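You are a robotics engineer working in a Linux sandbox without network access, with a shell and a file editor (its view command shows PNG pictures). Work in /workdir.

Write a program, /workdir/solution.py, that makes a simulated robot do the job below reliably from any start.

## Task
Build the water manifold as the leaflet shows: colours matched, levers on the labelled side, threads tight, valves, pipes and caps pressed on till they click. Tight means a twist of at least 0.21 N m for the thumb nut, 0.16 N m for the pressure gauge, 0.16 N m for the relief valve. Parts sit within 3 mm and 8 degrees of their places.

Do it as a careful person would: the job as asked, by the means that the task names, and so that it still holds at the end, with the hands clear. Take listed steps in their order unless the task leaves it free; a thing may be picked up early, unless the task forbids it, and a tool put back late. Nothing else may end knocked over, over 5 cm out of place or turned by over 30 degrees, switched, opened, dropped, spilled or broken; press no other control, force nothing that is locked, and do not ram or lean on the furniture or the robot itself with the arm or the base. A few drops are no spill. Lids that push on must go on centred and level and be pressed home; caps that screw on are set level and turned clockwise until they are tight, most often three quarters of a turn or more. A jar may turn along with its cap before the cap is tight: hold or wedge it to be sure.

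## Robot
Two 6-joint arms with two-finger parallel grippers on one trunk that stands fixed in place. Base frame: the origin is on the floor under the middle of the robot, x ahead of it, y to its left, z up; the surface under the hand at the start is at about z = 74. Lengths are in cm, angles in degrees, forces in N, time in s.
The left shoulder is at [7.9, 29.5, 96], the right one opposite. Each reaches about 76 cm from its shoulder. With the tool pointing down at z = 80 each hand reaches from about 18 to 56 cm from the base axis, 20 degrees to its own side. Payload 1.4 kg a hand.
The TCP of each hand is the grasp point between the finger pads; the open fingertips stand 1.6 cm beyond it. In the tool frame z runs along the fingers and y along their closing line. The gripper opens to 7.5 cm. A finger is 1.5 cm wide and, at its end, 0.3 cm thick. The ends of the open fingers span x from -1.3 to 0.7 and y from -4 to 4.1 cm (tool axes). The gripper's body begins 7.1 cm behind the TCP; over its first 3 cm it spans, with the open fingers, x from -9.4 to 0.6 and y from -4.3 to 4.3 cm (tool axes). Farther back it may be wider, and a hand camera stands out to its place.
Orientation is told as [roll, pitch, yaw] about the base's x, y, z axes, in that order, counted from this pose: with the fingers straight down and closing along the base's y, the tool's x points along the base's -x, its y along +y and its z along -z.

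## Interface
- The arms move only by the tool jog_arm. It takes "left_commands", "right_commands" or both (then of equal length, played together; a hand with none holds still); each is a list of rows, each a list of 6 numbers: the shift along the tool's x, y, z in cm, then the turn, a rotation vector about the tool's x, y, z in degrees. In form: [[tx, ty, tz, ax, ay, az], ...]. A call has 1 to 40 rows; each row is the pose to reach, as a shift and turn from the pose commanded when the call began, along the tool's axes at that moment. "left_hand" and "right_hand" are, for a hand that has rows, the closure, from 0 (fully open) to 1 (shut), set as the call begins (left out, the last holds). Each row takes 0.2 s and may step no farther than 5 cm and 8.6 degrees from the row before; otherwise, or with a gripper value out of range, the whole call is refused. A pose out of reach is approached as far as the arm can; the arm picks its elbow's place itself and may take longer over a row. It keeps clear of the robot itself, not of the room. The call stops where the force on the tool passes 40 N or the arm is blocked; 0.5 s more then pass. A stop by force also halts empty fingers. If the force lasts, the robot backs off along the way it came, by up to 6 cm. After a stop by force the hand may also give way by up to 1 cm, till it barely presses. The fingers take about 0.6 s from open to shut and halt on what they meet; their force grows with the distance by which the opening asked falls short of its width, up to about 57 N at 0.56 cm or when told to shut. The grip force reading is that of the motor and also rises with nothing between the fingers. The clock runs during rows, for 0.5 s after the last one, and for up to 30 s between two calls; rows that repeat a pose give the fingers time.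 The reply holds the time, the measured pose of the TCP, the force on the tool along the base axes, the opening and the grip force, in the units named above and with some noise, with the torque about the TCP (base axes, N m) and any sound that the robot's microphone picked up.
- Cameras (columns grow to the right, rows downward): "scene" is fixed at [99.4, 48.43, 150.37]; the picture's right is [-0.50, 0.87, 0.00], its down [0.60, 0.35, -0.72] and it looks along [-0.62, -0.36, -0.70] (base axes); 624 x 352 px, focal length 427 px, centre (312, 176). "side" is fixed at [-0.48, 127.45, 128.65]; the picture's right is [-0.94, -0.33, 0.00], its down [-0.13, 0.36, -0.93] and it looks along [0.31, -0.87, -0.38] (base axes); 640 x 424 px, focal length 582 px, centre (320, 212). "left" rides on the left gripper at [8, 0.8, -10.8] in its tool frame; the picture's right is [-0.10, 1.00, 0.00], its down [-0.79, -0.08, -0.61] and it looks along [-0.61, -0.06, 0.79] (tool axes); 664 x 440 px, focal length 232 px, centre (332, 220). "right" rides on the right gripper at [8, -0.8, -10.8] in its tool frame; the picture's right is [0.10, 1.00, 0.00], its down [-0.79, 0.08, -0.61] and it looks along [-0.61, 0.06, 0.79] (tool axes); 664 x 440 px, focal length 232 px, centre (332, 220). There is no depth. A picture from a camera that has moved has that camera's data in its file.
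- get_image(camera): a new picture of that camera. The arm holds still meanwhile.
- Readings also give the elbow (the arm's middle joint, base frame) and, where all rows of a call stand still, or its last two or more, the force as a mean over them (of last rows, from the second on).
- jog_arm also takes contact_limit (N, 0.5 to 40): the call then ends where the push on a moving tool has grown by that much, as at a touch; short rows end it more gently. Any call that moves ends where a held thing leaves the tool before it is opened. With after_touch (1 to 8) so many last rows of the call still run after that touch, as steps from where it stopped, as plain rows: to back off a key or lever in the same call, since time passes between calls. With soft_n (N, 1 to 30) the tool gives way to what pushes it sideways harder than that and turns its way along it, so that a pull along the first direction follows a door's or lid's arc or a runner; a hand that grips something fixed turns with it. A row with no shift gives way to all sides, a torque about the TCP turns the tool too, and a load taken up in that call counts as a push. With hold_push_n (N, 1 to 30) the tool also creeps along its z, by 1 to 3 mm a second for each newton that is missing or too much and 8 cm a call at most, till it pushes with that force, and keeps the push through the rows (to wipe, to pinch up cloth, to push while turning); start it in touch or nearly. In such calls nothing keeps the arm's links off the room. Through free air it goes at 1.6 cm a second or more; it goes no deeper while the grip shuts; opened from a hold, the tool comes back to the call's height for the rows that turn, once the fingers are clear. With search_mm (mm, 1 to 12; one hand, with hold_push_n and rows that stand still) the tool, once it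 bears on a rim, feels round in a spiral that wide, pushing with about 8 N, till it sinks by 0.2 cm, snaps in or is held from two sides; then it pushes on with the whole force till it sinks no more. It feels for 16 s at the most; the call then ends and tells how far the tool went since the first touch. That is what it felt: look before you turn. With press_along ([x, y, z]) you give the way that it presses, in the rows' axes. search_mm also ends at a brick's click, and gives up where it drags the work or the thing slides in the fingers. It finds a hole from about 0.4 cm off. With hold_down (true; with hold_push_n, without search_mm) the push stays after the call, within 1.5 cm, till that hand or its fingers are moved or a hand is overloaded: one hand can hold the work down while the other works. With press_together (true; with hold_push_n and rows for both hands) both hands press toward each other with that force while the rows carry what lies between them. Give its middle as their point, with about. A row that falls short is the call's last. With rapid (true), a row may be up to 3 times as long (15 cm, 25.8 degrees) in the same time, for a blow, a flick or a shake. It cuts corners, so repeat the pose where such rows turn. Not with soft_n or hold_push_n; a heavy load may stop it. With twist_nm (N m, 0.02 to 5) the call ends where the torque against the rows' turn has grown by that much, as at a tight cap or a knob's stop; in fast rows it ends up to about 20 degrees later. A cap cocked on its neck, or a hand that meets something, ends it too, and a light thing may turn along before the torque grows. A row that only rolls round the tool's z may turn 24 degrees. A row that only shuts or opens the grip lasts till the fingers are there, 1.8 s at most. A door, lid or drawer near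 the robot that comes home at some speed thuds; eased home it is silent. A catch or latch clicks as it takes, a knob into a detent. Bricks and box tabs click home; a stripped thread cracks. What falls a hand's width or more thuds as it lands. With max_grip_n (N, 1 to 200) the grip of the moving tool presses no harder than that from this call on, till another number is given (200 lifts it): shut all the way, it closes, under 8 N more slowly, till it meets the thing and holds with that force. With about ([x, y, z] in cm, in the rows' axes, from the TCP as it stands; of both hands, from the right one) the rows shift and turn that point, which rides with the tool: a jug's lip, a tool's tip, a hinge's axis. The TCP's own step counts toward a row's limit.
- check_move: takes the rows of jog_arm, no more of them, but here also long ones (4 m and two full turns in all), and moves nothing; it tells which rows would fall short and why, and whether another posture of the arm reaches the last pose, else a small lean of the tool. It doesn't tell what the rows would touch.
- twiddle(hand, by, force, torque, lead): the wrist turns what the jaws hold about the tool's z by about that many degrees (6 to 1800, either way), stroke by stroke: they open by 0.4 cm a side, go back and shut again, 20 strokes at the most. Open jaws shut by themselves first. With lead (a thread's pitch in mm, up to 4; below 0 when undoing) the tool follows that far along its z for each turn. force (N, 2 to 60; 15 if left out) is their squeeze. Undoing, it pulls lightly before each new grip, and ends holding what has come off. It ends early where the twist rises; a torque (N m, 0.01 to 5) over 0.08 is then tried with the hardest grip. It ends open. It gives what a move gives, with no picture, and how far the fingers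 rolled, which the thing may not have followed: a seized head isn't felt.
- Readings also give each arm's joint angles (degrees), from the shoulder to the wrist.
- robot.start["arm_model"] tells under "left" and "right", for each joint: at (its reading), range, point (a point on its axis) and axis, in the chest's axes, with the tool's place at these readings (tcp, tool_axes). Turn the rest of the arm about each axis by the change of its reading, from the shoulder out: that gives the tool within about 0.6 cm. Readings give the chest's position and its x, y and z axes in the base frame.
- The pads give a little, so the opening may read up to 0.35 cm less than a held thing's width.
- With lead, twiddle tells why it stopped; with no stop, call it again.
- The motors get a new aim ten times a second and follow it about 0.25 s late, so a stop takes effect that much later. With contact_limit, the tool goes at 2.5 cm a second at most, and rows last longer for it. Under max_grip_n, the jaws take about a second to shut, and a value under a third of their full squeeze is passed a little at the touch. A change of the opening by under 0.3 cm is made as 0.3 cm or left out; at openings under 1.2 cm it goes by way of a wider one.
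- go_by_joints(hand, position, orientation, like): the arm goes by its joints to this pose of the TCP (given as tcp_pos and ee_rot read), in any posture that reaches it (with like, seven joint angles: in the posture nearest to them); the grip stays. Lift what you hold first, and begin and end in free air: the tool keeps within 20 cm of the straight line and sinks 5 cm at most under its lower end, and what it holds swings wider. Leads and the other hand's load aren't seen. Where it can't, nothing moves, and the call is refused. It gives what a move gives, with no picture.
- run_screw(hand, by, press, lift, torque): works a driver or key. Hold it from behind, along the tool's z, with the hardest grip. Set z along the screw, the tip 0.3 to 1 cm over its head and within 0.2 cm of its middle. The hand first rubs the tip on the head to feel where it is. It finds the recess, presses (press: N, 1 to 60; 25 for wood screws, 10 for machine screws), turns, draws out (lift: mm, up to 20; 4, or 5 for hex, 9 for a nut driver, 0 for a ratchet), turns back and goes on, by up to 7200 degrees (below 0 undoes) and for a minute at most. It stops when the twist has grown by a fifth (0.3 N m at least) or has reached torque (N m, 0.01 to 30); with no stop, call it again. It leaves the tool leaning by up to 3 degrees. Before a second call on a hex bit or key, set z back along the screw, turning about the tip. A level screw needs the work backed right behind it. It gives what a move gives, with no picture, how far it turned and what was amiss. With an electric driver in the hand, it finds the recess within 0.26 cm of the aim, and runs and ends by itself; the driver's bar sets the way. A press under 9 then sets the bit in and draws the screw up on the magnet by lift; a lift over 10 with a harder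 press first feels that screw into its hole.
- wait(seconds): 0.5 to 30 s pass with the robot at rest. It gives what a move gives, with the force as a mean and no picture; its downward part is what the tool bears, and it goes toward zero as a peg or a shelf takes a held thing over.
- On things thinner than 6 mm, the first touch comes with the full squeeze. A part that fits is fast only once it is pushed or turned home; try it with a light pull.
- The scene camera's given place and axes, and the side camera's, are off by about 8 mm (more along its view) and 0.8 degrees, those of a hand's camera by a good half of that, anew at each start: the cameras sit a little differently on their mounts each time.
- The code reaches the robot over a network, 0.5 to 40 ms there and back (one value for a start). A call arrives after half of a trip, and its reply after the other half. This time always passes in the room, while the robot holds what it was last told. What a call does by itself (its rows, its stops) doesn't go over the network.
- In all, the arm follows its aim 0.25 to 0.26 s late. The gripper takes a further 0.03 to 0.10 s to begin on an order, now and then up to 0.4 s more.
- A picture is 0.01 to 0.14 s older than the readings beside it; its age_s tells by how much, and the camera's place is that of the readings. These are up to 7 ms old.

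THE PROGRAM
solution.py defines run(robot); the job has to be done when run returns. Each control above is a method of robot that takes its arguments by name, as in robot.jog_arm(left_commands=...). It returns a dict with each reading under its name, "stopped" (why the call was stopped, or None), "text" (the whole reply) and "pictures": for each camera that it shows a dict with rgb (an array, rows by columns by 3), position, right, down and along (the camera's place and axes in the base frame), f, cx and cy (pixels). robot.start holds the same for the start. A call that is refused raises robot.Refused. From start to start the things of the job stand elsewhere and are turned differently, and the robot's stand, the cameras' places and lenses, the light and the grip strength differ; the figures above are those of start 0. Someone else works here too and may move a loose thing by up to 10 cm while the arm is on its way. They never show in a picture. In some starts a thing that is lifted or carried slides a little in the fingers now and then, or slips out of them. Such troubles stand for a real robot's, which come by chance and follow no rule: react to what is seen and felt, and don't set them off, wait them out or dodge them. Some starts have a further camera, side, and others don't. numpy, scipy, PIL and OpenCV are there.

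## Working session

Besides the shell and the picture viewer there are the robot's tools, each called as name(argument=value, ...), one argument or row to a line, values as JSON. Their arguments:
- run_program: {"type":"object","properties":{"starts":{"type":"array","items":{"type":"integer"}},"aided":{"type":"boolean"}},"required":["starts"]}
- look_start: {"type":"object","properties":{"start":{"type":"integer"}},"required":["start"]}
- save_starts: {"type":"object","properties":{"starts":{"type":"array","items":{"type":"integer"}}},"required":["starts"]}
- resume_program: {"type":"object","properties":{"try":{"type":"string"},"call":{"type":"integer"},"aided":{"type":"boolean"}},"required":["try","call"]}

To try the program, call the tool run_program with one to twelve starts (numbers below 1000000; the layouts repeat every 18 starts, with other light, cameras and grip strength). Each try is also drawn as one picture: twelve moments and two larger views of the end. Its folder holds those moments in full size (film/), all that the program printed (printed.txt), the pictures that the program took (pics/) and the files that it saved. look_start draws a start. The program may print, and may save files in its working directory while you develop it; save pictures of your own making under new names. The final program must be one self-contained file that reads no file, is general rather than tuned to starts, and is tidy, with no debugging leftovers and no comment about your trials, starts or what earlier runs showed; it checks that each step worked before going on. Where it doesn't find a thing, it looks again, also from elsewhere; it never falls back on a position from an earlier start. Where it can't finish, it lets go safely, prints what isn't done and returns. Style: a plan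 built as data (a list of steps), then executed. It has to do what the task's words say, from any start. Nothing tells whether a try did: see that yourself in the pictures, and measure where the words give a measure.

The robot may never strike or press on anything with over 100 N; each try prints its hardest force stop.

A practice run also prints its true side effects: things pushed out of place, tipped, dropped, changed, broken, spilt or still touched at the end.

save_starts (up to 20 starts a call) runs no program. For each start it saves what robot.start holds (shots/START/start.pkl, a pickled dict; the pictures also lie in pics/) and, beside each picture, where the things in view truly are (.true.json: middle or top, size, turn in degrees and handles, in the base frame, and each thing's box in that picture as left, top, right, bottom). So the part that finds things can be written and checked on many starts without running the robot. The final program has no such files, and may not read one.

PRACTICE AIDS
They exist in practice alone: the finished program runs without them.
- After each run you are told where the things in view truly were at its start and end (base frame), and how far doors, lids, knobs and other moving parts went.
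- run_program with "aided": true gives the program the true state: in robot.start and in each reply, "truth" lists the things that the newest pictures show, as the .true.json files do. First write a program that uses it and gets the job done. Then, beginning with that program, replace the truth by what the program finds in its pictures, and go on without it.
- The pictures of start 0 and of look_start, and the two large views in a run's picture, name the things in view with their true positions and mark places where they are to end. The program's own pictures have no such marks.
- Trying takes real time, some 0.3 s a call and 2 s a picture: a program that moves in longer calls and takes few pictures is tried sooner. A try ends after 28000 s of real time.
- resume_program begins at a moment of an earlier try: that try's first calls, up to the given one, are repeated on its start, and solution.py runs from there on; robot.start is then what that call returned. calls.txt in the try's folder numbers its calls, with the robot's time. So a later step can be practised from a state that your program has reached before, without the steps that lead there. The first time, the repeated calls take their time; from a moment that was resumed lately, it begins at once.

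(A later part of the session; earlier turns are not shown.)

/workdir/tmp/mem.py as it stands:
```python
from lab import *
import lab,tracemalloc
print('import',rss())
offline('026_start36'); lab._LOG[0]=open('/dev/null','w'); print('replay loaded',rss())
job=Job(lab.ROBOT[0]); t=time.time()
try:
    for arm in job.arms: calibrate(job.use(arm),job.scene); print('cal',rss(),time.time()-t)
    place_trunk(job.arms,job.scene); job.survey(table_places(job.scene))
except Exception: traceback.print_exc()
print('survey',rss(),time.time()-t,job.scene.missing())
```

```bash
cd /workdir; sed -i "s/,job.scene.missing())/,len(job.scene.missing()))/" tmp/mem.py; ./py tmp/mem.py 2>&1 | cut -c1-200| tail -20; cat rec.py; sed -n '/^class Shot/,/^def /p' src/30_vision.py
```

```text
Traceback (most recent call last):
  File "/workdir/tmp/mem.py", line 7, in <module>
    for arm in job.arms: calibrate(job.use(arm),job.scene); print('cal',rss(),time.time()-t)
                         ~~~~~~~~~^^^^^^^^^^^^^^^^^^^^^^^^
  File "/workdir/sol.py", line 1462, in calibrate
    arm.travel(telling_view(arm, scene.plate, shot, random))
    ~~~~~~~~~~^^^^^^^^^^^^^^^^^^^^^^^^^^^^^^^^^^^^^^^^^^^^^^
  File "/workdir/sol.py", line 1260, in travel
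    self.check(self.play(self.chain.forward(joints)[0], width))
               ~~~~~~~~~^^^^^^^^^^^^^^^^^^^^^^^^^^^^^^^^^^^^^^
  File "/workdir/sol.py", line 1202, in play
    reply = self.take(self.robot.jog_arm(**{f"{self.side}_commands": rows}, **options))
                      ~~~~~~~~~~~~~~~~~~^^^^^^^^^^^^^^^^^^^^^^^^^^^^^^^^^^^^^^^^^^^^^^
  File "/workdir/lab.py", line 102, in call
    s.n+=1; n,nm,k,r=s.L[s.n]; assert nm==name,(n,nm,name)
                                      ^^^^^^^^
AssertionError: (13, 'wait', 'jog_arm')
import 94
replay loaded 186
survey 285 0.9823908805847168 14
"""Recording wrapper used while developing."""
import pickle, numpy as np
class Rec:
    def __init__(s, robot):
        s.r=robot; s.Refused=robot.Refused; s.start=robot.start; s.f=open('log.pkl','wb'); s.n=0
        s.dump('start',{},robot.start)
    def dump(s,name,kw,r):
        r=dict(r)
        r['pictures']={c:{k:v for k,v in p.items() if k!='rgb'} for c,p in r.get('pictures',{}).items()}
        pickle.dump((s.n,name,kw,r),s.f); s.f.flush()
    def __getattr__(s,name):
        fn=getattr(s.r,name)
        def call(**kw):
            s.n+=1
            try: r=fn(**kw)
            except s.Refused as e:
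                pickle.dump((s.n,name,kw,{'refused':str(e),'pictures':{}}),s.f); raise
            s.dump(name,kw,r); return r
        return call
def load(d):
    out=[]
    with open(d+'/log.pkl','rb') as f:
        while True:
            try: out.append(pickle.load(f))
            except EOFError: return out
class Shot:
    """A hand camera's picture with the pose from which it was taken."""

    NEAR = 2.0

    def __init__(self, picture, camera, palette, hand=(), told=None):
        self.rgb = np.ascontiguousarray(picture["rgb"], np.uint8)
        self.focal, self.centre = picture["f"], np.array([picture["cx"], picture["cy"]])
        self.extent = np.array(self.rgb.shape[1::-1])
        self.camera, self.palette, self.hand, self.told = camera, palette, list(hand), told
        self.shades = palette.index(self.rgb) if palette else None
        self.open = cv2.erode(1 - self.cover(self.fingers()), np.ones((5, 5)), borderValue=0)

    def odds(self, colour):
        """For each pixel, from 0 to 1, how well it goes with a colour."""
        return self.palette.table[colour][self.shades] / np.float32(255)

    def odds_at(self, colours, pixels):
        columns, rows = self.cells(pixels)
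        return self.palette.table[colours, self.shades[rows, columns]] / np.float32(255)

    def cells(self, pixels):
        return (np.clip(pixels[..., k], 0, self.extent[k] - 1).astype(np.int32) for k in (0, 1))

    def shows(self, points, mask=None):
        """Which points lie in the picture, clear of the hand."""
        columns, rows = self.cells(self.project(points))
        return (self.depth(points) > self.NEAR) & ((self.open if mask is None else mask)[rows, columns] > 0)

    def cover(self, bodies):
        """The picture's pixels that some (solids, pose) pairs would fill."""
        mask = np.zeros(self.rgb.shape[:2], np.uint8)
        for solids, frame in bodies:
            for solid in solids:
                corners = self.ahead(apply(frame, solid.corners))
                if len(corners):
                    hull = cv2.convexHull(np.round(4 * self.project(corners) - 2).astype(np.int32))
                    cv2.fillConvexPoly(mask, hull, 1, shift=2)
        return mask

    def depth(self, points):
        return (points - self.origin) @ self.camera[:3, 2]

    def ahead(self, corners):
        """The corners of that piece of a convex solid which lies well before the camera."""
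        depth = self.depth(corners) - self.NEAR
        front, back = combinations(np.flatnonzero(depth > 0), np.flatnonzero(depth <= 0))
        shares = depth[front] / (depth[front] - depth[back])
        return np.vstack([corners[depth > 0], corners[front] + shares[:, None] * (corners[back] - corners[front])])

    @property
    def origin(self):
        return self.camera[:3, 3]

    def fingers(self):
        return [(solids, self.camera @ frame) for solids, frame in self.hand]

    def project(self, points):
        local = (np.asarray(points) - self.origin) @ self.camera[:3, :3]
        return self.centre + self.focal * local[..., :2] / np.maximum(local[..., 2:], 0.5)

    def rays(self, pixels):
        flat = (np.asarray(pixels, float) - self.centre) / self.focal
        return unit(np.concatenate([flat, np.ones(flat.shape[:-1] + (1,))], -1) @ self.camera[:3, :3].T)

    def at_height(self, pixels, height):
        rays = self.rays(pixels)
        return self.origin + rays * (height - self.origin[2]) / np.minimum(rays[..., 2:], -1e-3)

    def inside(self, pixels, border=2):
        return ((pixels > border) & (pixels < self.extent - border)).all(-1)

    @staticmethod
    def sample(image, pixels):
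        """The image's values at a two-dimensional array of pixels."""
        grid = (pixels - 0.5).astype(np.float32)
        return cv2.remap(image.astype(np.float32, copy=False), grid, None, cv2.INTER_LINEAR, borderMode=cv2.BORDER_REPLICATE)


def wood_colour(shots):
```

run_program(
  starts=[42,43,44,45,46,47,48,49,50,51],
  aided=true,
)

```text
start 42: the program ran to its end; ended at 2125 s after 1564 calls; force stops 0; side effects: none; picture: runs/028_start42/film.png
truly, at the start (base frame, cm): mounting plate middle [45.5, 14.0, 76.7], turned -90.0 degrees; manifold bar middle [31.5, 13.2, 76.1], turned -89.0 degrees; spacer sleeve middle [40.2, 62.9, 75.1], turned -25.0 degrees; spacer sleeve middle [39.4, 47.9, 75.5], turned 24.0 degrees; thumb nut middle [32.1, 62.8, 74.8], turned 7.0 degrees; thumb nut middle [39.0, 40.5, 75.2], turned -90.0 degrees; blue lever valve middle [47.5, 43.7, 76.9], turned -90.0 degrees; blue pipe middle [48.5, -15.7, 77.8], turned -90.0 degrees; test cap middle [28.3, -18.8, 75.5], turned 64.0 degrees; red lever valve middle [44.0, 55.7, 75.4], turned -68.0 degrees; red pipe middle [55.9, -30.6, 74.9], turned -22.0 degrees; test cap middle [33.6, -14.7, 75.5], turned 93.0 degrees; white lever valve middle [47.5, 38.1, 76.9], turned -90.0 degrees; white pipe middle [52.1, -23.7, 75.3], turned -176.0 degrees; test cap middle [30.0, -24.9, 75.5], turned 118.0 degrees; green lever valve middle [56.9, 46.0, 75.0], turned -26.0 degrees
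truly, at the end (base frame, cm): mounting plate middle [45.7, 14.0, 76.7], turned -89.0 degrees; manifold bar middle [44.5, 14.1, 79.2], turned -89.0 degrees; spacer sleeve middle [46.1, -1.3, 76.0], turned -100.0 degrees; spacer sleeve middle [45.5, 29.2, 76.0], turned -5.0 degrees; thumb nut middle [46.0, -1.2, 78.3], turned -110.0 degrees; thumb nut middle [45.4, 29.2, 78.3], turned 17.0 degrees; blue lever valve middle [45.0, 20.8, 82.4], turned -89.0 degrees; blue pipe middle [45.5, 20.8, 86.9], turned -110.0 degrees; test cap middle [45.6, 16.3, 90.1], turned -130.0 degrees; red lever valve middle [45.1, 16.3, 82.4], turned -87.0 degrees; red pipe middle [45.6, 16.3, 86.9], turned -103.0 degrees; test cap middle [45.5, 20.8, 90.1], turned 139.0 degrees; white lever valve middle [45.2, 11.8, 82.4], turned -88.0 degrees; white pipe middle [45.7, 11.8, 86.9], turned 133.0 degrees; test cap middle [45.7, 11.8, 90.1], turned -121.0 degrees; green lever valve middle [45.2, 7.3, 82.4], turned -89.0 degrees
pipe 3: the white pipe is not home yet

start 43: the program ran to its end; ended at 1767 s after 1040 calls; force stops 0; side effects: none; picture: runs/028_start43/film.png
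truly, at the start (base frame, cm): mounting plate middle [50.5, 14.0, 76.7], turned -90.0 degrees; manifold bar middle [33.7, 15.5, 76.1], turned -86.0 degrees; spacer sleeve middle [37.6, 50.8, 75.5], turned -40.0 degrees; spacer sleeve middle [34.4, 45.9, 75.5], turned -159.0 degrees; thumb nut middle [44.7, 56.0, 75.2], turned 164.0 degrees; thumb nut middle [44.0, 47.5, 75.2], turned -125.0 degrees; blue lever valve middle [52.5, 43.7, 76.9], turned -90.0 degrees; blue pipe middle [53.5, -15.7, 77.8], turned -90.0 degrees; test cap middle [46.0, -10.1, 75.5], turned -90.0 degrees; red lever valve middle [55.5, 55.7, 75.4], turned 139.0 degrees; red pipe middle [58.9, -36.3, 74.9], turned 169.0 degrees; test cap middle [37.2, -8.2, 75.5], turned -6.0 degrees; white lever valve middle [63.5, 43.0, 75.0], turned 117.0 degrees; white pipe middle [53.5, -10.1, 77.8], turned -90.0 degrees; test cap middle [46.0, -21.3, 75.5], turned -90.0 degrees; green lever valve middle [61.6, 54.1, 75.0], turned 89.0 degrees
truly, at the end (base frame, cm): mounting plate middle [49.2, 14.1, 76.7], turned -84.0 degrees; manifold bar middle [47.9, 14.1, 79.2], turned -84.0 degrees; spacer sleeve middle [50.8, -1.0, 76.0], turned -36.0 degrees; spacer sleeve middle [47.7, 29.3, 76.0], turned 176.0 degrees; thumb nut middle [50.7, -1.0, 78.3], turned 29.0 degrees; thumb nut middle [47.6, 29.3, 78.3], turned -59.0 degrees; blue lever valve middle [47.9, 20.9, 82.4], turned -83.0 degrees; blue pipe middle [53.5, -15.7, 77.8], turned -90.0 degrees; test cap middle [46.0, -10.1, 75.5], turned -90.0 degrees; red lever valve middle [38.7, 11.9, 75.0], turned -89.0 degrees; red pipe middle [58.9, -36.3, 74.9], turned 169.0 degrees; test cap middle [37.2, -8.2, 75.5], turned -6.0 degrees; white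 lever valve middle [63.5, 43.0, 75.0], turned 117.0 degrees; white pipe middle [53.5, -10.1, 77.8], turned -90.0 degrees; test cap middle [46.0, -21.3, 75.5], turned -90.0 degrees; green lever valve middle [61.6, 54.1, 75.0], turned 89.0 degrees
thumb nut at the inlet end: the thumb nut is not where it was
valve 2: the red lever valve is not where it was
valve 2: the red lever valve is not where it was
valve 2: the red lever valve is not where it was
valve 2: the red lever valve is not where it was
valve 3: no hand can get at the white lever valve
valve 3: no hand can get at the white lever valve
valve 3: no hand can get at the white lever valve
valve 3: no hand can get at the white lever valve
valve 4: no hand can get at the green lever valve
valve 4: no hand can get at the green lever valve
valve 4: no hand can get at the green lever valve
valve 4: no hand can get at the green lever valve
valve 2: the red lever valve looks different from near
valve 2: the red lever valve looks different from near
valve 2: the red lever valve is not where it was
valve 2: the red lever valve is not where it was
valve 3: no hand can get at the white lever valve
valve 3: no hand can get at the white lever valve
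valve 3: no hand can get at the white lever valve
valve 3: no hand can get at the white lever valve
valve 4: no hand can get at the green lever valve
valve 4: no hand can get at the green lever valve
valve 4: no hand can get at the green lever valve
valve 4: no hand can get at the green lever valve

start 44: the program ran to its end; ended at 2134 s after 1538 calls; force stops 0; side effects: none; picture: runs/028_start44/film.png
truly, at the start (base frame, cm): mounting plate middle [40.5, -1.0, 76.7], turned -90.0 degrees; manifold bar middle [26.1, -1.9, 76.1], turned -87.0 degrees; spacer sleeve middle [29.9, 46.0, 75.1], turned 109.0 degrees; spacer sleeve middle [22.7, 29.4, 75.5], turned -40.0 degrees; thumb nut middle [24.8, 34.9, 75.2], turned 68.0 degrees; thumb nut middle [24.1, 47.9, 74.8], turned -158.0 degrees; blue lever valve middle [48.0, 32.2, 76.9], turned 100.0 degrees; blue pipe middle [43.5, -30.7, 77.8], turned -90.0 degrees; test cap middle [36.0, -25.1, 75.5], turned -90.0 degrees; red lever valve middle [39.6, 40.4, 75.4], turned 44.0 degrees; red pipe middle [28.9, -49.8, 74.9], turned -124.0 degrees; test cap middle [36.0, -30.7, 75.5], turned -90.0 degrees; white lever valve middle [42.5, 23.1, 76.9], turned -90.0 degrees; white pipe middle [54.6, -39.1, 74.9], turned -125.0 degrees; test cap middle [36.0, -36.3, 75.5], turned -90.0 degrees; green lever valve middle [39.6, 34.0, 75.4], turned 148.0 degrees
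truly, at the end (base frame, cm): mounting plate middle [40.4, -1.0, 76.7], turned -90.0 degrees; manifold bar middle [39.2, -1.1, 79.2], turned -90.0 degrees; spacer sleeve middle [40.4, -16.2, 76.0], turned -42.0 degrees; spacer sleeve middle [40.6, 14.1, 76.0], turned -13.0 degrees; thumb nut middle [40.5, 14.2, 78.3], turned -22.0 degrees; thumb nut middle [40.3, -16.2, 78.3], turned -9.0 degrees; blue lever valve middle [39.8, 5.7, 82.4], turned -91.0 degrees; blue pipe middle [43.5, -30.7, 77.8], turned -90.0 degrees; test cap middle [36.0, -25.1, 75.5], turned -90.0 degrees; red lever valve middle [39.9, 1.2, 82.4], turned -90.0 degrees; red pipe middle [28.9, -49.8, 74.9], turned -124.0 degrees; test cap middle [36.0, -30.7, 75.5], turned -90.0 degrees; white lever valve middle [39.8, -3.4, 82.4], turned -90.0 degrees; white pipe middle [54.6, -39.1, 74.9], turned -125.0 degrees; test cap middle [36.0, -36.3, 75.5], turned -90.0 degrees; green lever valve middle [29.3, -9.8, 75.7], turned -147.0 degrees
thumb nut at the inlet end: the thumb nut does not find its way in
valve 4: the fingers do not get down to the green lever valve
valve 4: the left hand is held up by something
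valve 4: the green lever valve looks different from near
valve 4: the green lever valve slipped out of the right hand
valve 4: the green lever valve is not where it was
valve 4: the right hand is held up by something
while clearing the hands: the right hand is held up by something
valve 4: the green lever valve is not where it was
valve 4: the green lever valve is not where it was

start 45: the program ran to its end; ended at 1223 s after 750 calls; force stops 0; side effects: none; picture: runs/028_start45/film.png
truly, at the start (base frame, cm): mounting plate middle [35.5, -6.0, 76.7], turned -90.0 degrees; manifold bar middle [19.6, -6.5, 76.1], turned -88.0 degrees; spacer sleeve middle [19.2, 29.8, 75.5], turned 138.0 degrees; spacer sleeve middle [21.5, 20.5, 75.5], turned -90.0 degrees; thumb nut middle [26.8, 34.5, 75.2], turned 131.0 degrees; thumb nut middle [26.9, 27.6, 75.2], turned 153.0 degrees; blue lever valve middle [40.2, 37.3, 76.9], turned 115.0 degrees; blue pipe middle [38.5, -35.7, 77.8], turned -90.0 degrees; test cap middle [31.0, -30.1, 75.5], turned -90.0 degrees; red lever valve middle [46.1, 30.4, 75.0], turned -174.0 degrees; red pipe middle [33.3, -47.0, 75.3], turned -114.0 degrees; test cap middle [47.5, -44.2, 75.1], turned 162.0 degrees; white lever valve middle [37.5, 18.1, 76.9], turned -90.0 degrees; white pipe middle [38.5, -30.1, 77.8], turned -90.0 degrees; test cap middle [31.0, -41.3, 75.5], turned -90.0 degrees; green lever valve middle [32.6, 29.1, 75.4], turned 105.0 degrees
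truly, at the end (base frame, cm): mounting plate middle [35.5, -6.0, 76.7], turned -89.0 degrees; manifold bar middle [34.2, -6.1, 79.2], turned -89.0 degrees; spacer sleeve middle [35.8, -21.2, 76.0], turned 91.0 degrees; spacer sleeve middle [35.2, 9.1, 76.0], turned -109.0 degrees; thumb nut middle [35.8, -21.2, 78.3], turned 71.0 degrees; thumb nut middle [35.2, 9.2, 78.3], turned 153.0 degrees; blue lever valve middle [40.2, 37.3, 76.9], turned 115.0 degrees; blue pipe middle [38.5, -35.7, 77.8], turned -90.0 degrees; test cap middle [31.0, -30.1, 75.5], turned -90.0 degrees; red lever valve middle [46.1, 30.4, 75.0], turned -174.0 degrees; red pipe middle [33.3, -47.0, 75.3], turned -114.0 degrees; test cap middle [47.5, -44.2, 75.1], turned 162.0 degrees; white lever valve middle [37.5, 18.1, 76.9], turned -90.0 degrees; white pipe middle [38.5, -30.1, 77.8], turned -90.0 degrees; test cap middle [31.0, -41.3, 75.5], turned -90.0 degrees; green lever valve middle [32.6, 29.1, 75.5], turned 105.0 degrees
spacer at the far end: the left arm was stopped: a row fell short
spacer at the far end: the left arm was stopped: a row fell short
thumb nut at the far end: the thumb nut is not where it was
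relief valve: the right arm was stopped: a row fell short
relief valve: the right arm was stopped: a row fell short
relief valve: the right arm was stopped: a row fell short
relief valve: the right arm was stopped: a row fell short
relief valve: the right arm was stopped: a row fell short
relief valve: the right arm was stopped: a row fell short
relief valve: the right arm was stopped: a row fell short
relief valve: the right arm was stopped: a row fell short

start 46: the program ran to its end; ended at 1320 s after 799 calls; force stops 0; side effects: none; picture: runs/028_start46/film.png
truly, at the start (base frame, cm): mounting plate middle [35.5, -6.0, 76.7], turned -90.0 degrees; manifold bar middle [21.1, -6.6, 76.1], turned -89.0 degrees; spacer sleeve middle [22.2, 36.6, 75.5], turned -179.0 degrees; spacer sleeve middle [26.4, 28.5, 75.5], turned -12.0 degrees; thumb nut middle [31.9, 43.1, 74.8], turned -75.0 degrees; thumb nut middle [21.0, 42.6, 74.8], turned 87.0 degrees; blue lever valve middle [46.8, 23.7, 75.0], turned -7.0 degrees; blue pipe middle [38.5, -35.7, 77.8], turned -90.0 degrees; test cap middle [31.0, -30.1, 75.5], turned -90.0 degrees; red lever valve middle [41.6, 34.4, 75.4], turned -12.0 degrees; red pipe middle [37.0, -55.5, 74.9], turned -52.0 degrees; test cap middle [19.2, -29.2, 75.5], turned 30.0 degrees; white lever valve middle [37.5, 18.1, 76.9], turned -90.0 degrees; white pipe middle [38.5, -30.1, 77.8], turned -90.0 degrees; test cap middle [20.2, -44.6, 75.5], turned -11.0 degrees; green lever valve middle [33.6, 30.6, 75.4], turned 97.0 degrees
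truly, at the end (base frame, cm): mounting plate middle [35.5, -6.0, 76.7], turned -90.0 degrees; manifold bar middle [34.2, -6.0, 79.2], turned -90.0 degrees; spacer sleeve middle [35.5, -21.2, 76.0], turned 165.0 degrees; spacer sleeve middle [35.6, 9.2, 76.0], turned -105.0 degrees; thumb nut middle [35.5, 9.2, 78.3], turned 177.0 degrees; thumb nut middle [35.5, -21.2, 78.3], turned -28.0 degrees; blue lever valve middle [46.8, 23.7, 75.0], turned -7.0 degrees; blue pipe middle [38.5, -35.7, 77.8], turned -90.0 degrees; test cap middle [31.0, -30.1, 75.5], turned -90.0 degrees; red lever valve middle [41.6, 34.4, 75.4], turned -12.0 degrees; red pipe middle [37.0, -55.5, 74.9], turned -52.0 degrees; test cap middle [19.2, -29.2, 75.5], turned 30.0 degrees; white lever valve middle [37.5, 18.1, 76.9], turned -90.0 degrees; white pipe middle [38.5, -30.1, 77.8], turned -90.0 degrees; test cap middle [20.2, -44.6, 75.5], turned -11.0 degrees; green lever valve middle [33.6, 30.6, 75.5], turned 97.0 degrees
spacer at the far end: the left arm was stopped: a row fell short
spacer at the far end: the left arm was stopped: a row fell short
spacer at the far end: the left arm was stopped: a row fell short
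spacer at the far end: the left arm was stopped: a row fell short
spacer at the far end: the left arm was stopped: a row fell short
thumb nut at the far end: the thumb nut is not where it was
pressure gauge: the pressure gauge is not home yet
pressure gauge: the fingers lost the pressure gauge
pressure gauge: the pressure gauge is not where it was
pressure gauge: the pressure gauge is not where it was
pressure gauge: the pressure gauge is not where it was
pressure gauge: the pressure gauge is not where it was
pressure gauge: the pressure gauge is not where it was
pressure gauge: the pressure gauge is not where it was

start 47: the program ran to its end; ended at 1057 s after 1123 calls; force stops 0; side effects: none; picture: runs/028_start47/film.png
truly, at the start (base frame, cm): mounting plate middle [50.5, 4.0, 76.7], turned -90.0 degrees; manifold bar middle [36.1, 3.4, 76.1], turned -91.0 degrees; spacer sleeve middle [36.3, 46.8, 75.5], turned 93.0 degrees; spacer sleeve middle [31.6, 52.1, 75.1], turned -19.0 degrees; thumb nut middle [34.3, 36.7, 75.2], turned -156.0 degrees; thumb nut middle [40.0, 53.2, 74.8], turned 59.0 degrees; blue lever valve middle [48.5, 45.7, 75.4], turned -112.0 degrees; blue pipe middle [61.5, -34.2, 74.9], turned 13.0 degrees; test cap middle [46.0, -20.1, 75.5], turned -90.0 degrees; red lever valve middle [62.0, 31.5, 75.0], turned -19.0 degrees; red pipe middle [40.0, -39.1, 75.3], turned -85.0 degrees; test cap middle [34.4, -28.9, 75.5], turned -4.0 degrees; white lever valve middle [52.5, 28.1, 76.9], turned -90.0 degrees; white pipe middle [53.5, -20.1, 77.8], turned -90.0 degrees; test cap middle [56.0, -36.0, 75.5], turned 128.0 degrees; green lever valve middle [56.7, 41.5, 75.5], turned -9.0 degrees
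truly, at the end (base frame, cm): mounting plate middle [50.5, 4.0, 76.7], turned -90.0 degrees; manifold bar middle [32.4, 12.9, 77.0], turned -94.0 degrees; spacer sleeve middle [50.5, 19.2, 76.0], turned 5.0 degrees; spacer sleeve middle [50.5, -11.3, 76.0], turned -124.0 degrees; thumb nut middle [34.2, 37.3, 75.2], turned -157.0 degrees; thumb nut middle [40.0, 53.2, 74.8], turned 59.0 degrees; blue lever valve middle [48.5, 46.0, 75.5], turned -114.0 degrees; blue pipe middle [61.5, -34.2, 74.9], turned 13.0 degrees; test cap middle [46.0, -20.1, 75.5], turned -90.0 degrees; red lever valve middle [62.0, 31.5, 75.0], turned -19.0 degrees; red pipe middle [40.0, -39.1, 75.3], turned -85.0 degrees; test cap middle [34.4, -28.9, 75.5], turned -4.0 degrees; white lever valve middle [52.1, 28.3, 76.9], turned -91.0 degrees; white pipe middle [53.5, -20.1, 77.8], turned -90.0 degrees; test cap middle [56.0, -36.0, 75.5], turned 128.0 degrees; green lever valve middle [56.6, 41.6, 75.4], turned -9.0 degrees
bar: the left hand is held up by something
bar: the left hand is held up by something
bar: the left hand is held up by something
while clearing the hands: the left hand is held up by something
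while clearing the hands: the left hand is held up by something
while clearing the hands: the left hand is held up by something
bar: the left hand is held up by something
bar: the left hand is held up by something
bar: the manifold bar does not get nearer to its place
bar: the manifold bar does not get nearer to its place
bar: the manifold bar does not get nearer to its place

start 48: the program ran to its end; ended at 4434 s after 3082 calls; force stops 2, the hardest at 45 N; side effects: none; picture: runs/028_start48/film.png
truly, at the start (base frame, cm): mounting plate middle [40.5, 9.0, 76.7], turned -90.0 degrees; manifold bar middle [26.0, 8.9, 76.1], turned -91.0 degrees; spacer sleeve middle [26.9, 44.3, 75.5], turned -164.0 degrees; spacer sleeve middle [32.9, 42.0, 75.5], turned 178.0 degrees; thumb nut middle [24.7, 34.0, 75.2], turned 126.0 degrees; thumb nut middle [34.0, 35.5, 75.2], turned -90.0 degrees; blue lever valve middle [42.5, 38.7, 76.9], turned -90.0 degrees; blue pipe middle [43.5, -20.7, 77.8], turned -90.0 degrees; test cap middle [36.0, -15.1, 75.5], turned -90.0 degrees; red lever valve middle [42.6, 41.9, 75.6], turned 90.0 degrees; red pipe middle [42.5, -34.3, 75.3], turned 98.0 degrees; test cap middle [34.3, -30.7, 75.5], turned -101.0 degrees; white lever valve middle [42.5, 33.1, 76.9], turned -90.0 degrees; white pipe middle [43.5, -15.1, 77.8], turned -90.0 degrees; test cap middle [36.0, -26.3, 75.5], turned -90.0 degrees; green lever valve middle [52.1, 37.4, 75.0], turned -9.0 degrees
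truly, at the end (base frame, cm): mounting plate middle [40.5, 9.0, 76.7], turned -91.0 degrees; manifold bar middle [39.3, 8.9, 79.2], turned -91.0 degrees; spacer sleeve middle [40.3, -6.3, 76.0], turned 72.0 degrees; spacer sleeve middle [40.7, 24.2, 76.0], turned 147.0 degrees; thumb nut middle [40.4, -6.2, 78.3], turned 67.0 degrees; thumb nut middle [40.6, 24.2, 78.3], turned 14.0 degrees; blue lever valve middle [40.1, 15.7, 82.4], turned -89.0 degrees; blue pipe middle [40.7, 15.7, 86.9], turned -2.0 degrees; test cap middle [29.1, -13.4, 76.3], turned -77.0 degrees; red lever valve middle [40.0, 11.1, 82.4], turned -90.0 degrees; red pipe middle [42.0, 12.7, 84.4], turned -34.0 degrees; test cap middle [32.5, -32.9, 75.6], turned 112.0 degrees; white lever valve middle [39.9, 6.7, 82.4], turned -90.0 degrees; white pipe middle [40.4, 6.7, 86.9], turned -37.0 degrees; test cap middle [32.1, -25.0, 75.8], turned -74.0 degrees; green lever valve middle [39.9, 2.2, 82.4], turned -89.0 degrees
thumb nut at the far end: the thumb nut slipped out of the left hand
thumb nut at the far end: the thumb nut is not where it was
thumb nut at the far end: the left arm was stopped: stopped in row 1 (left hand): the force on the tool passed its limit at 44 N (the readings are from after the stop); the commanded pose is now the measured one
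thumb nut at the far end: the thumb nut is not where it was
thumb nut at the far end: the left arm was stopped: stopped in row 1 (left hand): the force on the tool passed its limit at 45 N (the readings are from after the stop); the commanded pose is now the measured one
thumb nut at the far end: the thumb nut is not where it was
valve 4: the green lever valve slipped out of the left hand
pipe 2: the red pipe is not on its place
pipe 2: no red pipe is to be seen
pipe 2: no red pipe is to be seen
pipe 2: no red pipe is to be seen
pipe 2: no red pipe is to be seen
pipe 2: no red pipe is to be seen
pipe 2: no red pipe is to be seen
pipe 2: no red pipe is to be seen

start 49: the program ran to its end; ended at 2041 s after 1371 calls; force stops 0; side effects: none; picture: runs/028_start49/film.png
truly, at the start (base frame, cm): mounting plate middle [45.5, -1.0, 76.7], turned -90.0 degrees; manifold bar middle [28.4, -1.8, 76.1], turned -83.0 degrees; spacer sleeve middle [41.1, 37.4, 75.5], turned -134.0 degrees; spacer sleeve middle [33.5, 33.3, 75.5], turned -91.0 degrees; thumb nut middle [38.9, 47.7, 74.8], turned -107.0 degrees; thumb nut middle [39.0, 25.5, 75.2], turned -90.0 degrees; blue lever valve middle [56.3, 41.6, 75.0], turned -3.0 degrees; blue pipe middle [48.5, -30.7, 77.8], turned -90.0 degrees; test cap middle [41.0, -25.1, 75.5], turned -90.0 degrees; red lever valve middle [45.7, 35.0, 75.5], turned -1.0 degrees; red pipe middle [50.9, -47.4, 74.9], turned -87.0 degrees; test cap middle [31.9, -25.8, 75.5], turned 7.0 degrees; white lever valve middle [47.5, 23.1, 76.9], turned -90.0 degrees; white pipe middle [48.5, -25.1, 77.8], turned -90.0 degrees; test cap middle [41.0, -36.3, 75.5], turned -90.0 degrees; green lever valve middle [56.7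, 31.1, 75.0], turned -3.0 degrees
truly, at the end (base frame, cm): mounting plate middle [45.4, -1.0, 76.7], turned -90.0 degrees; manifold bar middle [44.2, -1.1, 79.2], turned -90.0 degrees; spacer sleeve middle [45.5, -16.3, 76.0], turned 163.0 degrees; spacer sleeve middle [45.5, 14.2, 76.0], turned -139.0 degrees; thumb nut middle [45.5, -16.2, 78.3], turned -97.0 degrees; thumb nut middle [45.4, 14.2, 78.3], turned -44.0 degrees; blue lever valve middle [56.3, 41.6, 75.0], turned -3.0 degrees; blue pipe middle [48.5, -30.7, 77.8], turned -90.0 degrees; test cap middle [41.0, -25.1, 75.5], turned -90.0 degrees; red lever valve middle [45.6, 35.0, 75.5], turned -1.0 degrees; red pipe middle [50.9, -47.4, 74.9], turned -87.0 degrees; test cap middle [31.9, -25.8, 75.5], turned 7.0 degrees; white lever valve middle [47.5, 23.1, 76.9], turned -90.0 degrees; white pipe middle [48.5, -25.1, 77.8], turned -90.0 degrees; test cap middle [41.0, -36.3, 75.5], turned -90.0 degrees; green lever valve middle [56.7, 31.1, 75.0], turned -3.0 degrees
thumb nut at the far end: the thumb nut slipped out of the left hand
thumb nut at the far end: the fingers lost the thumb nut
thumb nut at the far end: the thumb nut is not where it was
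thumb nut at the far end: no thumb nut is to be seen
thumb nut at the far end: no thumb nut is to be seen
thumb nut at the far end: no thumb nut is to be seen
thumb nut at the far end: no thumb nut is to be seen
thumb nut at the far end: no thumb nut is to be seen

start 50: the program ran to its end; ended at 2357 s after 1818 calls; force stops 0; side effects: none; picture: runs/028_start50/film.png
truly, at the start (base frame, cm): mounting plate middle [45.5, 4.0, 76.7], turned -90.0 degrees; manifold bar middle [32.0, 4.0, 76.1], turned -90.0 degrees; spacer sleeve middle [28.9, 35.6, 75.5], turned -137.0 degrees; spacer sleeve middle [29.3, 47.1, 75.5], turned 168.0 degrees; thumb nut middle [35.9, 40.1, 75.2], turned 53.0 degrees; thumb nut middle [37.3, 52.5, 74.8], turned 111.0 degrees; blue lever valve middle [49.3, 47.2, 76.9], turned -173.0 degrees; blue pipe middle [48.5, -25.7, 77.8], turned -90.0 degrees; test cap middle [41.0, -20.1, 75.5], turned -90.0 degrees; red lever valve middle [43.8, 46.1, 75.6], turned 29.0 degrees; red pipe middle [53.5, -44.6, 74.9], turned -47.0 degrees; test cap middle [28.3, -20.0, 75.5], turned -156.0 degrees; white lever valve middle [47.5, 28.1, 76.9], turned -90.0 degrees; white pipe middle [48.5, -20.1, 77.8], turned -90.0 degrees; test cap middle [34.7, -18.0, 75.5], turned -154.0 degrees; green lever valve middle [51.1, 36.9, 75.4], turned -83.0 degrees
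truly, at the end (base frame, cm): mounting plate middle [45.4, 3.9, 76.7], turned -90.0 degrees; manifold bar middle [44.2, 4.0, 79.2], turned -90.0 degrees; spacer sleeve middle [45.4, 19.1, 76.0], turned 167.0 degrees; spacer sleeve middle [45.4, -11.3, 76.0], turned 67.0 degrees; thumb nut middle [45.3, 19.1, 78.3], turned -35.0 degrees; thumb nut middle [45.4, -11.3, 78.3], turned 70.0 degrees; blue lever valve middle [44.8, 10.7, 82.4], turned -89.0 degrees; blue pipe middle [45.4, 10.7, 86.9], turned -2.0 degrees; test cap middle [45.4, 10.7, 90.1], turned 2.0 degrees; red lever valve middle [44.8, 6.2, 82.4], turned -88.0 degrees; red pipe middle [45.4, 6.2, 86.9], turned 149.0 degrees; test cap middle [45.3, 1.7, 90.1], turned -123.0 degrees; white lever valve middle [44.8, 1.7, 82.4], turned -89.0 degrees; white pipe middle [45.3, 1.7, 86.9], turned -92.0 degrees; test cap middle [45.4, 6.2, 90.1], turned -136.0 degrees; green lever valve middle [44.8, -2.8, 82.4], turned -89.0 degrees
spacer at the far end: the spacer sleeve is not where it was
thumb nut at the inlet end: the left arm cannot reach [44.6 19.3 83.3]
pipe 1: the blue pipe is not home yet
pipe 2: the red pipe is not home yet
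pipe 4: the right hand is held up by something
cap 2: the left hand is held up by something

start 51: the program ran to its end; ended at 392 s after 295 calls; force stops 1, the hardest at 45 N; side effects: none; picture: runs/028_start51/film.png
truly, at the start (base frame, cm): mounting plate middle [45.5, -1.0, 76.7], turned -90.0 degrees; manifold bar middle [28.4, -1.8, 76.1], turned -82.0 degrees; spacer sleeve middle [28.3, 32.3, 75.5], turned -47.0 degrees; spacer sleeve middle [29.6, 25.1, 75.5], turned 94.0 degrees; thumb nut middle [29.2, 41.5, 75.2], turned 101.0 degrees; thumb nut middle [35.2, 45.5, 74.8], turned 128.0 degrees; blue lever valve middle [44.5, 34.8, 75.4], turned 129.0 degrees; blue pipe middle [55.8, -38.4, 74.9], turned -6.0 degrees; test cap middle [41.0, -25.1, 75.5], turned -90.0 degrees; red lever valve middle [56.8, 39.7, 75.0], turned -18.0 degrees; red pipe middle [36.5, -50.5, 74.9], turned 91.0 degrees; test cap middle [35.1, -30.0, 75.5], turned -7.0 degrees; white lever valve middle [58.8, 32.5, 75.0], turned -94.0 degrees; white pipe middle [48.5, -25.1, 77.8], turned -90.0 degrees; test cap middle [40.4, -40.8, 75.5], turned 92.0 degrees; green lever valve middle [44.4, 42.8, 76.9], turned 160.0 degrees
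truly, at the end (base frame, cm): mounting plate middle [45.5, -1.0, 76.7], turned -90.0 degrees; manifold bar middle [27.8, 1.1, 76.1], turned -82.0 degrees; spacer sleeve middle [45.6, -16.2, 76.0], turned -171.0 degrees; spacer sleeve middle [45.5, 14.2, 76.0], turned -177.0 degrees; thumb nut middle [29.3, 41.6, 75.2], turned 101.0 degrees; thumb nut middle [35.2, 45.5, 74.8], turned 128.0 degrees; blue lever valve middle [44.5, 34.9, 75.5], turned 128.0 degrees; blue pipe middle [55.8, -38.4, 74.9], turned -6.0 degrees; test cap middle [41.0, -25.1, 75.5], turned -90.0 degrees; red lever valve middle [56.8, 39.7, 75.0], turned -18.0 degrees; red pipe middle [36.5, -50.5, 74.9], turned 91.0 degrees; test cap middle [35.1, -30.0, 75.5], turned -7.0 degrees; white lever valve middle [58.8, 32.5, 75.0], turned -94.0 degrees; white pipe middle [48.5, -25.1, 77.8], turned -90.0 degrees; test cap middle [40.4, -40.8, 75.5], turned 92.0 degrees; green lever valve middle [44.5, 42.9, 76.9], turned 160.0 degrees
spacer at the inlet end: the spacer sleeve is not where it was
spacer at the far end: the left arm was stopped: stopped in row 1 (left hand): the force on the tool passed its limit at 45 N (the readings are from after the stop); the commanded pose is now the measured one
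bar: the manifold bar had to be pushed into the open first
bar: the manifold bar had to be pushed into the open first
bar: no hand can get at the manifold bar
bar: no hand can get at the manifold bar
bar: no hand can get at the manifold bar
bar: no hand can get at the manifold bar
bar: no hand can get at the manifold bar
bar: no hand can get at the manifold bar
```

```bash
cd /workdir; awk 'NR%25==1' tmp/mon.txt | head -30; sort -k3 -n tmp/mon.txt | head -1; for r in runs/028_start*; do echo $r $(grep checkpoint $r/dbg.txt | tail -2 | cut -c1-110); done; grep -h "survey\|leaflet" runs/028_start*/dbg.txt | awk 'length<260' | head -40
```

```text
runs/028_start42 [1483] checkpoint == cap 4 real 3658 cpu 65 sim 2025.7 rss 215 [1564] checkpoint end real 3848 cpu 68 done 19
runs/028_start43 [1039] checkpoint == valve 4 real 2803 cpu 117 sim 1735.1 rss 212 [1040] checkpoint end real 2834 cpu 120 done 8
runs/028_start44 [1511] checkpoint == valve 4 real 3607 cpu 85 sim 2093.3 rss 212 [1538] checkpoint end real 3657 cpu 90 done 10
runs/028_start45 [743] checkpoint == relief valve real 1746 cpu 63 sim 1212.0 rss 207 [750] checkpoint end real 1762 cpu 67 done 6
runs/028_start46 [791] checkpoint == pressure gauge real 1860 cpu 40 sim 1301.6 rss 223 [799] checkpoint end real 1879 cpu 40 done 5
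runs/028_start47 [925] checkpoint == bar real 1096 cpu 38 sim 893.3 rss 208 [1123] checkpoint end real 1420 cpu 42 done 2
runs/028_start48 [2901] checkpoint == pipe 2 real 5912 cpu 150 sim 4146.2 rss 205 [3082] checkpoint end real 6222 cpu 159 done 14
runs/028_start49 [1190] checkpoint == thumb nut at the far end real 1884 cpu 63 sim 1774.2 rss 216 [1371] checkpoint end real 2159 cpu 72 done 4
runs/028_start50 [1762] checkpoint == cap 4 real 4017 cpu 75 sim 2296.6 rss 207 [1818] checkpoint end real 4147 cpu 77 done 19
runs/028_start51 [294] checkpoint == bar real 349 cpu 29 sim 385.6 rss 207 [295] checkpoint end real 353 cpu 29 done 2
[120] leaflet 0.78 [ 0.    0.   -7.   15.04 -2.79  0.  ]
[120] survey 18 missing [] trays {1: array([ 0. , -5. , 32.5]), -1: array([  0. ,  -6. , -32.5])}
[120] leaflet 0.81 [ 0.    0.   -2.   12.55 -6.41  0.  ]
[120] survey 18 missing [] trays {1: array([ 0.  , -5.  , 32.25]), -1: array([  0.  ,  -5.75, -32.5 ])}
[275] survey 3 missing [] trays {1: array([ 0.  , -5.  , 32.25]), -1: array([  0.  ,  -5.75, -32.5 ])}
[890] survey 4 missing [] trays {1: array([-5.92, -3.68, 32.12]), -1: array([ -5.92,  -4.43, -32.63])}
[919] survey 5 missing [] trays {1: array([-5.92, -3.68, 32.12]), -1: array([ -5.92,  -4.43, -32.63])}
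[947] survey 5 missing [] trays {1: array([-5.92, -3.68, 32.12]), -1: array([ -5.92,  -4.43, -32.63])}
[975] survey 5 missing [] trays {1: array([-5.92, -3.68, 32.12]), -1: array([ -5.92,  -4.43, -32.63])}
[1011] survey 5 missing [] trays {1: array([-5.92, -3.68, 32.12]), -1: array([ -5.92,  -4.43, -32.63])}
[1039] survey 5 missing [] trays {1: array([-5.92, -3.68, 32.12]), -1: array([ -5.92,  -4.43, -32.63])}
[120] leaflet 0.81 [  0.     0.   -16.    18.08  -1.87   0.  ]
[120] survey 18 missing ['relief valve'] trays {1: array([ 0.  , -4.25, 32.75]), -1: array([  0.  ,  -6.5 , -32.25])}
[180] survey 18 missing [] trays {1: array([ 0.  , -4.25, 32.75]), -1: array([  0.  ,  -6.5 , -32.25])}
[1414] survey 6 missing [] trays {1: array([ 0.  , -4.25, 32.75]), -1: array([  0.  ,  -6.5 , -32.25])}
[1441] survey 6 missing [] trays {1: array([ 0.  , -4.25, 32.75]), -1: array([  0.  ,  -6.5 , -32.25])}
[1534] survey 6 missing [] trays {1: array([ 0.  , -4.25, 32.75]), -1: array([  0.  ,  -6.5 , -32.25])}
[120] leaflet 0.84 [ 0.    0.   -3.   16.07 -1.99  0.  ]
[120] survey 18 missing [] trays {1: array([ 0. , -4.5, 32.5]), -1: array([  1.5 ,  -6.75, -32.25])}
[507] survey 8 missing [] trays {1: array([ 0. , -4.5, 32.5]), -1: array([  1.5 ,  -6.75, -32.25])}
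[120] leaflet 0.82 [ 0.    0.    0.   15.61 -4.11  0.  ]
[120] survey 18 missing [] trays {1: array([ 0.  , -4.25, 32.75]), -1: array([  0.  ,  -6.25, -32.25])}
[470] survey 6 missing [] trays {1: array([ 0.  , -4.25, 32.75]), -1: array([  0.  ,  -6.25, -32.25])}
[120] leaflet 0.84 [ 0.    0.    2.   14.96 -7.08  0.  ]
[120] survey 18 missing [] trays {1: array([-0.  , -5.75, 32.5 ]), -1: array([ -0.  ,  -5.5 , -32.25])}
[120] leaflet 0.78 [ 0.    0.   -4.   16.64 -5.61  0.  ]
[120] survey 18 missing [] trays {1: array([ 0. , -4.5, 33. ]), -1: array([  0.  ,  -6.5 , -32.25])}
[424] survey 4 missing [] trays {1: array([ 0. , -4.5, 33. ]), -1: array([  0.  ,  -6.5 , -32.25])}
[438] survey 3 missing ['thumb nut'] trays {1: array([ 0. , -4.5, 33. ]), -1: array([  0.  ,  -6.5 , -32.25])}
[497] survey 18 missing [] trays {1: array([ 0. , -4.5, 33. ]), -1: array([  0.  ,  -6.5 , -32.25])}
[526] survey 3 missing ['thumb nut'] trays {1: array([ 0. , -4.5, 33. ]), -1: array([  0.  ,  -6.5 , -32.25])}
[585] survey 18 missing ['thumb nut'] trays {1: array([ 0. , -4.5, 33. ]), -1: array([  0.  ,  -6.5 , -32.25])}
[645] survey 18 missing [] trays {1: array([ 0. , -4.5, 33. ]), -1: array([  0.  ,  -6.5 , -32.25])}
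[683] survey 4 missing [] trays {1: array([ 0. , -4.5, 33. ]), -1: array([  0.  ,  -6.5 , -32.25])}
[1346] survey 4 missing [] trays {1: array([ 0. , -4.5, 33. ]), -1: array([  0.  ,  -6.5 , -32.25])}
[1749] survey 5 missing ['red pipe'] trays {1: array([ 0. , -4.5, 33. ]), -1: array([  0.  ,  -6.5 , -32.25])}
[1809] survey 18 missing ['red pipe'] trays {1: array([ 0. , -4.5, 33. ]), -1: array([  0.  ,  -6.5 , -32.25])}
[1869] survey 18 missing ['red pipe'] trays {1: array([ 0. , -4.5, 33. ]), -1: array([  0.  ,  -6.5 , -32.25])}
[1929] survey 18 missing ['red pipe'] trays {1: array([ 0. , -4.5, 33. ]), -1: array([  0.  ,  -6.5 , -32.25])}
[1989] survey 18 missing ['red pipe'] trays {1: array([ 0. , -4.5, 33. ]), -1: array([  0.  ,  -6.5 , -32.25])}awk: fatal: cannot open file `tmp/mon.txt' for reading: No such file or directory
sort: cannot read: tmp/mon.txt: No such file or directory
```

```bash
cd /workdir; grep "checkpoint\|carry\|TROUBLE\|inspect\|screw\|tighten\|most push\|!!" runs/028_start42/dbg.txt | sed 's/; the commanded pose is now the measured one//; s/real .* sim/sim/' | cut -c1-200
```

```text
[120] checkpoint prepared real 175 cpu 20
[120] checkpoint == spacer at the inlet end sim 169.6 rss 215
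[120]  carry spacer sleeve [39.01 48.83 75.62] 1.0 l w2.17 -5>-5
[159]   inspect [41, 42, 0] 66 [-0.16 -0.01 -0.    0.04  0.03  0.2 ] mount 142 193 T(0.1 15.2 0.9 t0 y-6)
[159] checkpoint == spacer at the far end sim 223.5 rss 215
[159]  carry spacer sleeve [39.8  63.78 75.19] 1.0 l w2.17 -20>-20
[199]   inspect [57, 56, 18] 70 [ 0.43  0.16 -0.    0.01 -0.07  0.2 ] mount 137 154 T(0.0 -15.3 0.9 t0 y-101)
[199] checkpoint == bar sim 267.1 rss 215
[199]  carry manifold bar [31.94 14.1  76.21] 1.0 l w5.97 -10>-10
[241]   inspect [763, 761, 88] 979 [ 0.01 -0.52  0.05 -0.11  0.09  0.15] mount 145 170 T(-1.3 0.1 3.1 t0 y-90)
[241] checkpoint == thumb nut at the inlet end sim 307.4 rss 215
[241]  carry thumb nut [38.63 41.23 75.17] 1.0 l w2.72 5>5
[277]   screw from -15 to 50 opening 4.25 height 0.7
[344]    !! left stopped in row 10 (left hand): the torque grew by the amount asked  [2.5 1.1 0. ]
[351]     tighten [0.26 0.26 0.33 0.44 0.4 ] friction 0.07 [ 0.52  0.72  3.95 -0.09  0.02 -0.04] T(0.0 15.2 3.5 t0 y14)
[356]   inspect [42, 39, 36] 70 [ 0.01 -0.97 -0.   -0.05 -0.    0.08] mount 206 348 T(0.0 15.2 3.5 t0 y14)
[356] checkpoint == thumb nut at the far end sim 563.6 rss 215
[356]  carry thumb nut [31.78 63.73 74.82] 1.0 l w2.72 -20>-20
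[392]   screw from 0 to 60 opening 3.96 height 0.62
[465]    !! left stopped in row 6 (left hand): the torque grew by the amount asked  [ 1.7 -1.1  1.8]
[471]     tighten [0.17 0.34 0.43 0.36] friction 0.08 [-0.42 -0.49  4.1   0.36 -0.09  0.07] T(0.3 -15.2 3.5 t0 y-110)
[476]   inspect [43, 23, 13] 53 [0.29 0.8  0.   0.02 0.   0.03] mount 138 300 T(0.3 -15.2 3.5 t0 y-110)
[476] checkpoint == pressure gauge sim 830.8 rss 215
[476]  carry pressure gauge [ 27.09 -11.68  76.8 ] 1.0 l w4.55 -15>-15
[532]   screw from -50 to 100 opening 6.18 height 0.57
[547]    !! left stopped in row 21 (left hand): the torque grew by the amount asked  [2.3 0.5 0. ]
[556]     tighten [0.19 0.25 0.26 0.25 0.2  0.39 0.65] friction 0.095 [-0.26 -0.43  5.5   0.17 -0.03  0.01] 
[561]   inspect [127, 130, 27] 169 [ 0.76 -0.37  0.   -0.01 -0.03  0.01] mount 229 323 
[561] checkpoint == relief valve sim 991.0 rss 215
[561]  carry relief valve [ 45.26 -24.84  75.74] 0.11 r w5.58 16>6 stop[32. -2.]
[588]  carry relief valve [30.36 -0.16 75.34] 0.11 l w2.75 -44>40 stop[35. 30.]u
[619]  carry relief valve [35.34 29.73 76.79] 1.0 l w2.75 -20>-20
[669]   screw from -50 to 100 opening 4.4 height 0.61
[670]    !! left stopped in row 16 (left hand): the torque grew by the amount asked  [ 2.9 -2.2  1.7]
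[683]     tighten [-0.03  0.02  0.   -0.02  0.03  0.02  0.02  0.02  0.05 -0.03 -0.04] friction 0.08 [ 0.36 -0.42  1.19  0.15  0.02  0.04] 
[703]    !! left stopped in row 16 (left hand): the torque grew by the amount asked  [-0.5  0.7 -0.3]
[714]     tighten [0.16 0.16 0.22 0.26 0.22 0.25 0.27 0.31 0.42] friction 0.09 [ 0.06 -0.33  3.23  0.12 -0.01  0.02] 
[719]   inspect [83, 94, 34] 130 [-1.1   1.55  0.    0.    0.01  0.06] mount 371 522 
[719] checkpoint == valve 1 sim 1241.4 rss 215
[722]  carry blue lever valve [47.54 44.52 77.05] 1.0 l w2.34 -10>-10
[767]   most push 42
[784]   inspect [95, 63, 57] 122 [-0.05 -0.16 -0.4  -0.01  0.02  0.04] mount 437 615 T(-0.7 6.8 5.9 t1 y-89)
[784] checkpoint == valve 2 sim 1301.6 rss 215
[784]  carry red lever valve [43.28 56.95 75.68] -0.0 l w3.49 -45>45 stop[29. 15.]u
[819]  carry red lever valve [29.05 14.73 76.5 ] 1.0 l w2.34 -5>-5
[851]   most push 42
[867]   inspect [83, 50, 44] 110 [-0.59 -0.33  1.07 -0.01 -0.03 -0.01] mount 458 680 T(-0.6 2.3 5.9 t0 y-87)
[867] checkpoint == valve 3 sim 1388.6 rss 215
[867]  carry white lever valve [47.32 38.83 77.09] 1.0 l w2.34 -10>-10
[901]   most push 42
[917]   inspect [85, 84, 53] 126 [ 0.08 -0.06  0.02 -0.01  0.03  0.03] mount 520 726 T(-0.5 -2.2 5.9 t0 y-88)
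[917] checkpoint == valve 4 sim 1436.3 rss 215
[917]  carry green lever valve [56.11 46.9  75.2 ] 0.0 l w5.0 -28>-28 stop[37. 31.]
[950]  carry green lever valve [35.33 29.9  75.17] 0.0 l w3.49 -45>45 stop[29. 15.]u
[981]  carry green lever valve [29.2  14.81 76.5 ] 1.0 l w2.34 -15>-15
[1022]   most push 42
[1040]   inspect [104, 88, 66] 131 [-0.27 -0.36  0.03 -0.    0.01  0.02] mount 541 784 T(-0.5 -6.7 5.9 t0 y-88)
[1040] checkpoint == pipe 1 sim 1564.9 rss 215
[1040]  carry blue pipe [ 47.01 -15.13  77.81] 1.0 l w1.8 -40>-40
[1077]   most push 27
[1095]   inspect [81, 53, 47] 108 [ 0.39  0.94  0.    0.03 -0.01 -0.03] mount 202 306 T(-0.1 6.8 9.4 t0 y-110)
[1095] checkpoint == pipe 2 sim 1617.1 rss 215
[1095]  carry red pipe [ 54.19 -29.9   74.9 ] 0.04 r w1.8 -43>45 stop[30.  1.]u
[1132]  carry red pipe [30.13  1.74 77.45] 1.0 l w1.8 -15>-15
[1164]   most push 42
[1179]   inspect [78, 41, 42] 86 [-0.14 -0.74 -0.    0.    0.03  0.04] mount 447 681 T(-0.1 2.3 9.4 t0 y-103)
[1179] checkpoint == pipe 3 sim 1709.1 rss 215
[1179]  carry white pipe [ 50.42 -23.19  75.59] 0.03 r w1.8 33>-55
[1229]   most push 11
[1234]   inspect [78, 58, 41] 126 [ 0.03 -0.04 -0.   -0.   -0.01  0.09] mount 288 418 T(0.0 -2.1 9.5 t0 y135)
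[1234] TROUBLE pipe 3 the white pipe is not home yet 
[1234] checkpoint == pipe 3 sim 1765.9 rss 215
[1234]  carry white pipe [44.44 12.57 86.79] 1.0 l w1.8 -20>-20
[1248]   most push 42
[1266]   inspect [71, 69, 40] 92 [-0.26 -0.5  -0.    0.01  0.02  0.1 ] mount 409 615 T(0.0 -2.1 9.4 t0 y133)
[1266] checkpoint == pipe 4 sim 1802.6 rss 215
[1266]  carry green pipe [ 47.02 -20.44  78.  ] 1.0 r w1.8 -25>-25
[1313]   most push 32
[1329]   inspect [65, 52, 44] 93 [-0.45  0.09 -0.    0.01 -0.   -0.  ] mount 460 673 
[1329] checkpoint == cap 1 sim 1862.5 rss 215
[1329]  carry test cap [ 32.27 -13.79  75.53] 1.0 l w2.66 -20>-20
[1364]   most push 42
[1378]   inspect [68, 34, 26] 76 [-0.12 -0.02  0.   -0.03 -0.02  0.04] mount 502 720 T(-0.2 6.8 15.0 t0 y139)
[1378] checkpoint == cap 2 sim 1918.5 rss 215
[1378]  carry test cap [ 26.87 -17.81  75.52] 1.0 l w2.66 -30>-30
[1422]   most push 39
[1435]   inspect [72, 33, 22] 79 [-0.2  -0.02  0.   -0.01 -0.01  0.05] mount 477 728 T(-0.1 2.3 15.0 t0 y-130)
[1435] checkpoint == cap 3 sim 1976.3 rss 215
[1435]  carry test cap [ 28.39 -24.02  75.54] 1.0 l w2.66 -35>-35
[1470]   most push 37
[1483]   inspect [69, 23, 21] 81 [ 0.38 -0.44  0.    0.01 -0.03  0.02] mount 500 721 T(0.0 -2.2 15.0 t0 y-121)
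[1483] checkpoint == cap 4 sim 2025.7 rss 215
[1483]  carry test cap [ 53.46 -36.11  75.03] 1.0 r w2.66 -15>-15 stop[30. -2.]u
[1516]  carry test cap [30.12 -1.47 75.1 ] 1.0 l w2.66 -20>-20
[1544]   most push 42
[1561]   inspect [64, 28, 20] 76 [ 0.1   0.18  0.    0.02  0.02 -0.  ] mount 407 608 T(0.0 -2.2 15.0 t0 y-121)
[1564] checkpoint end real 3848 cpu 68 done 19
```

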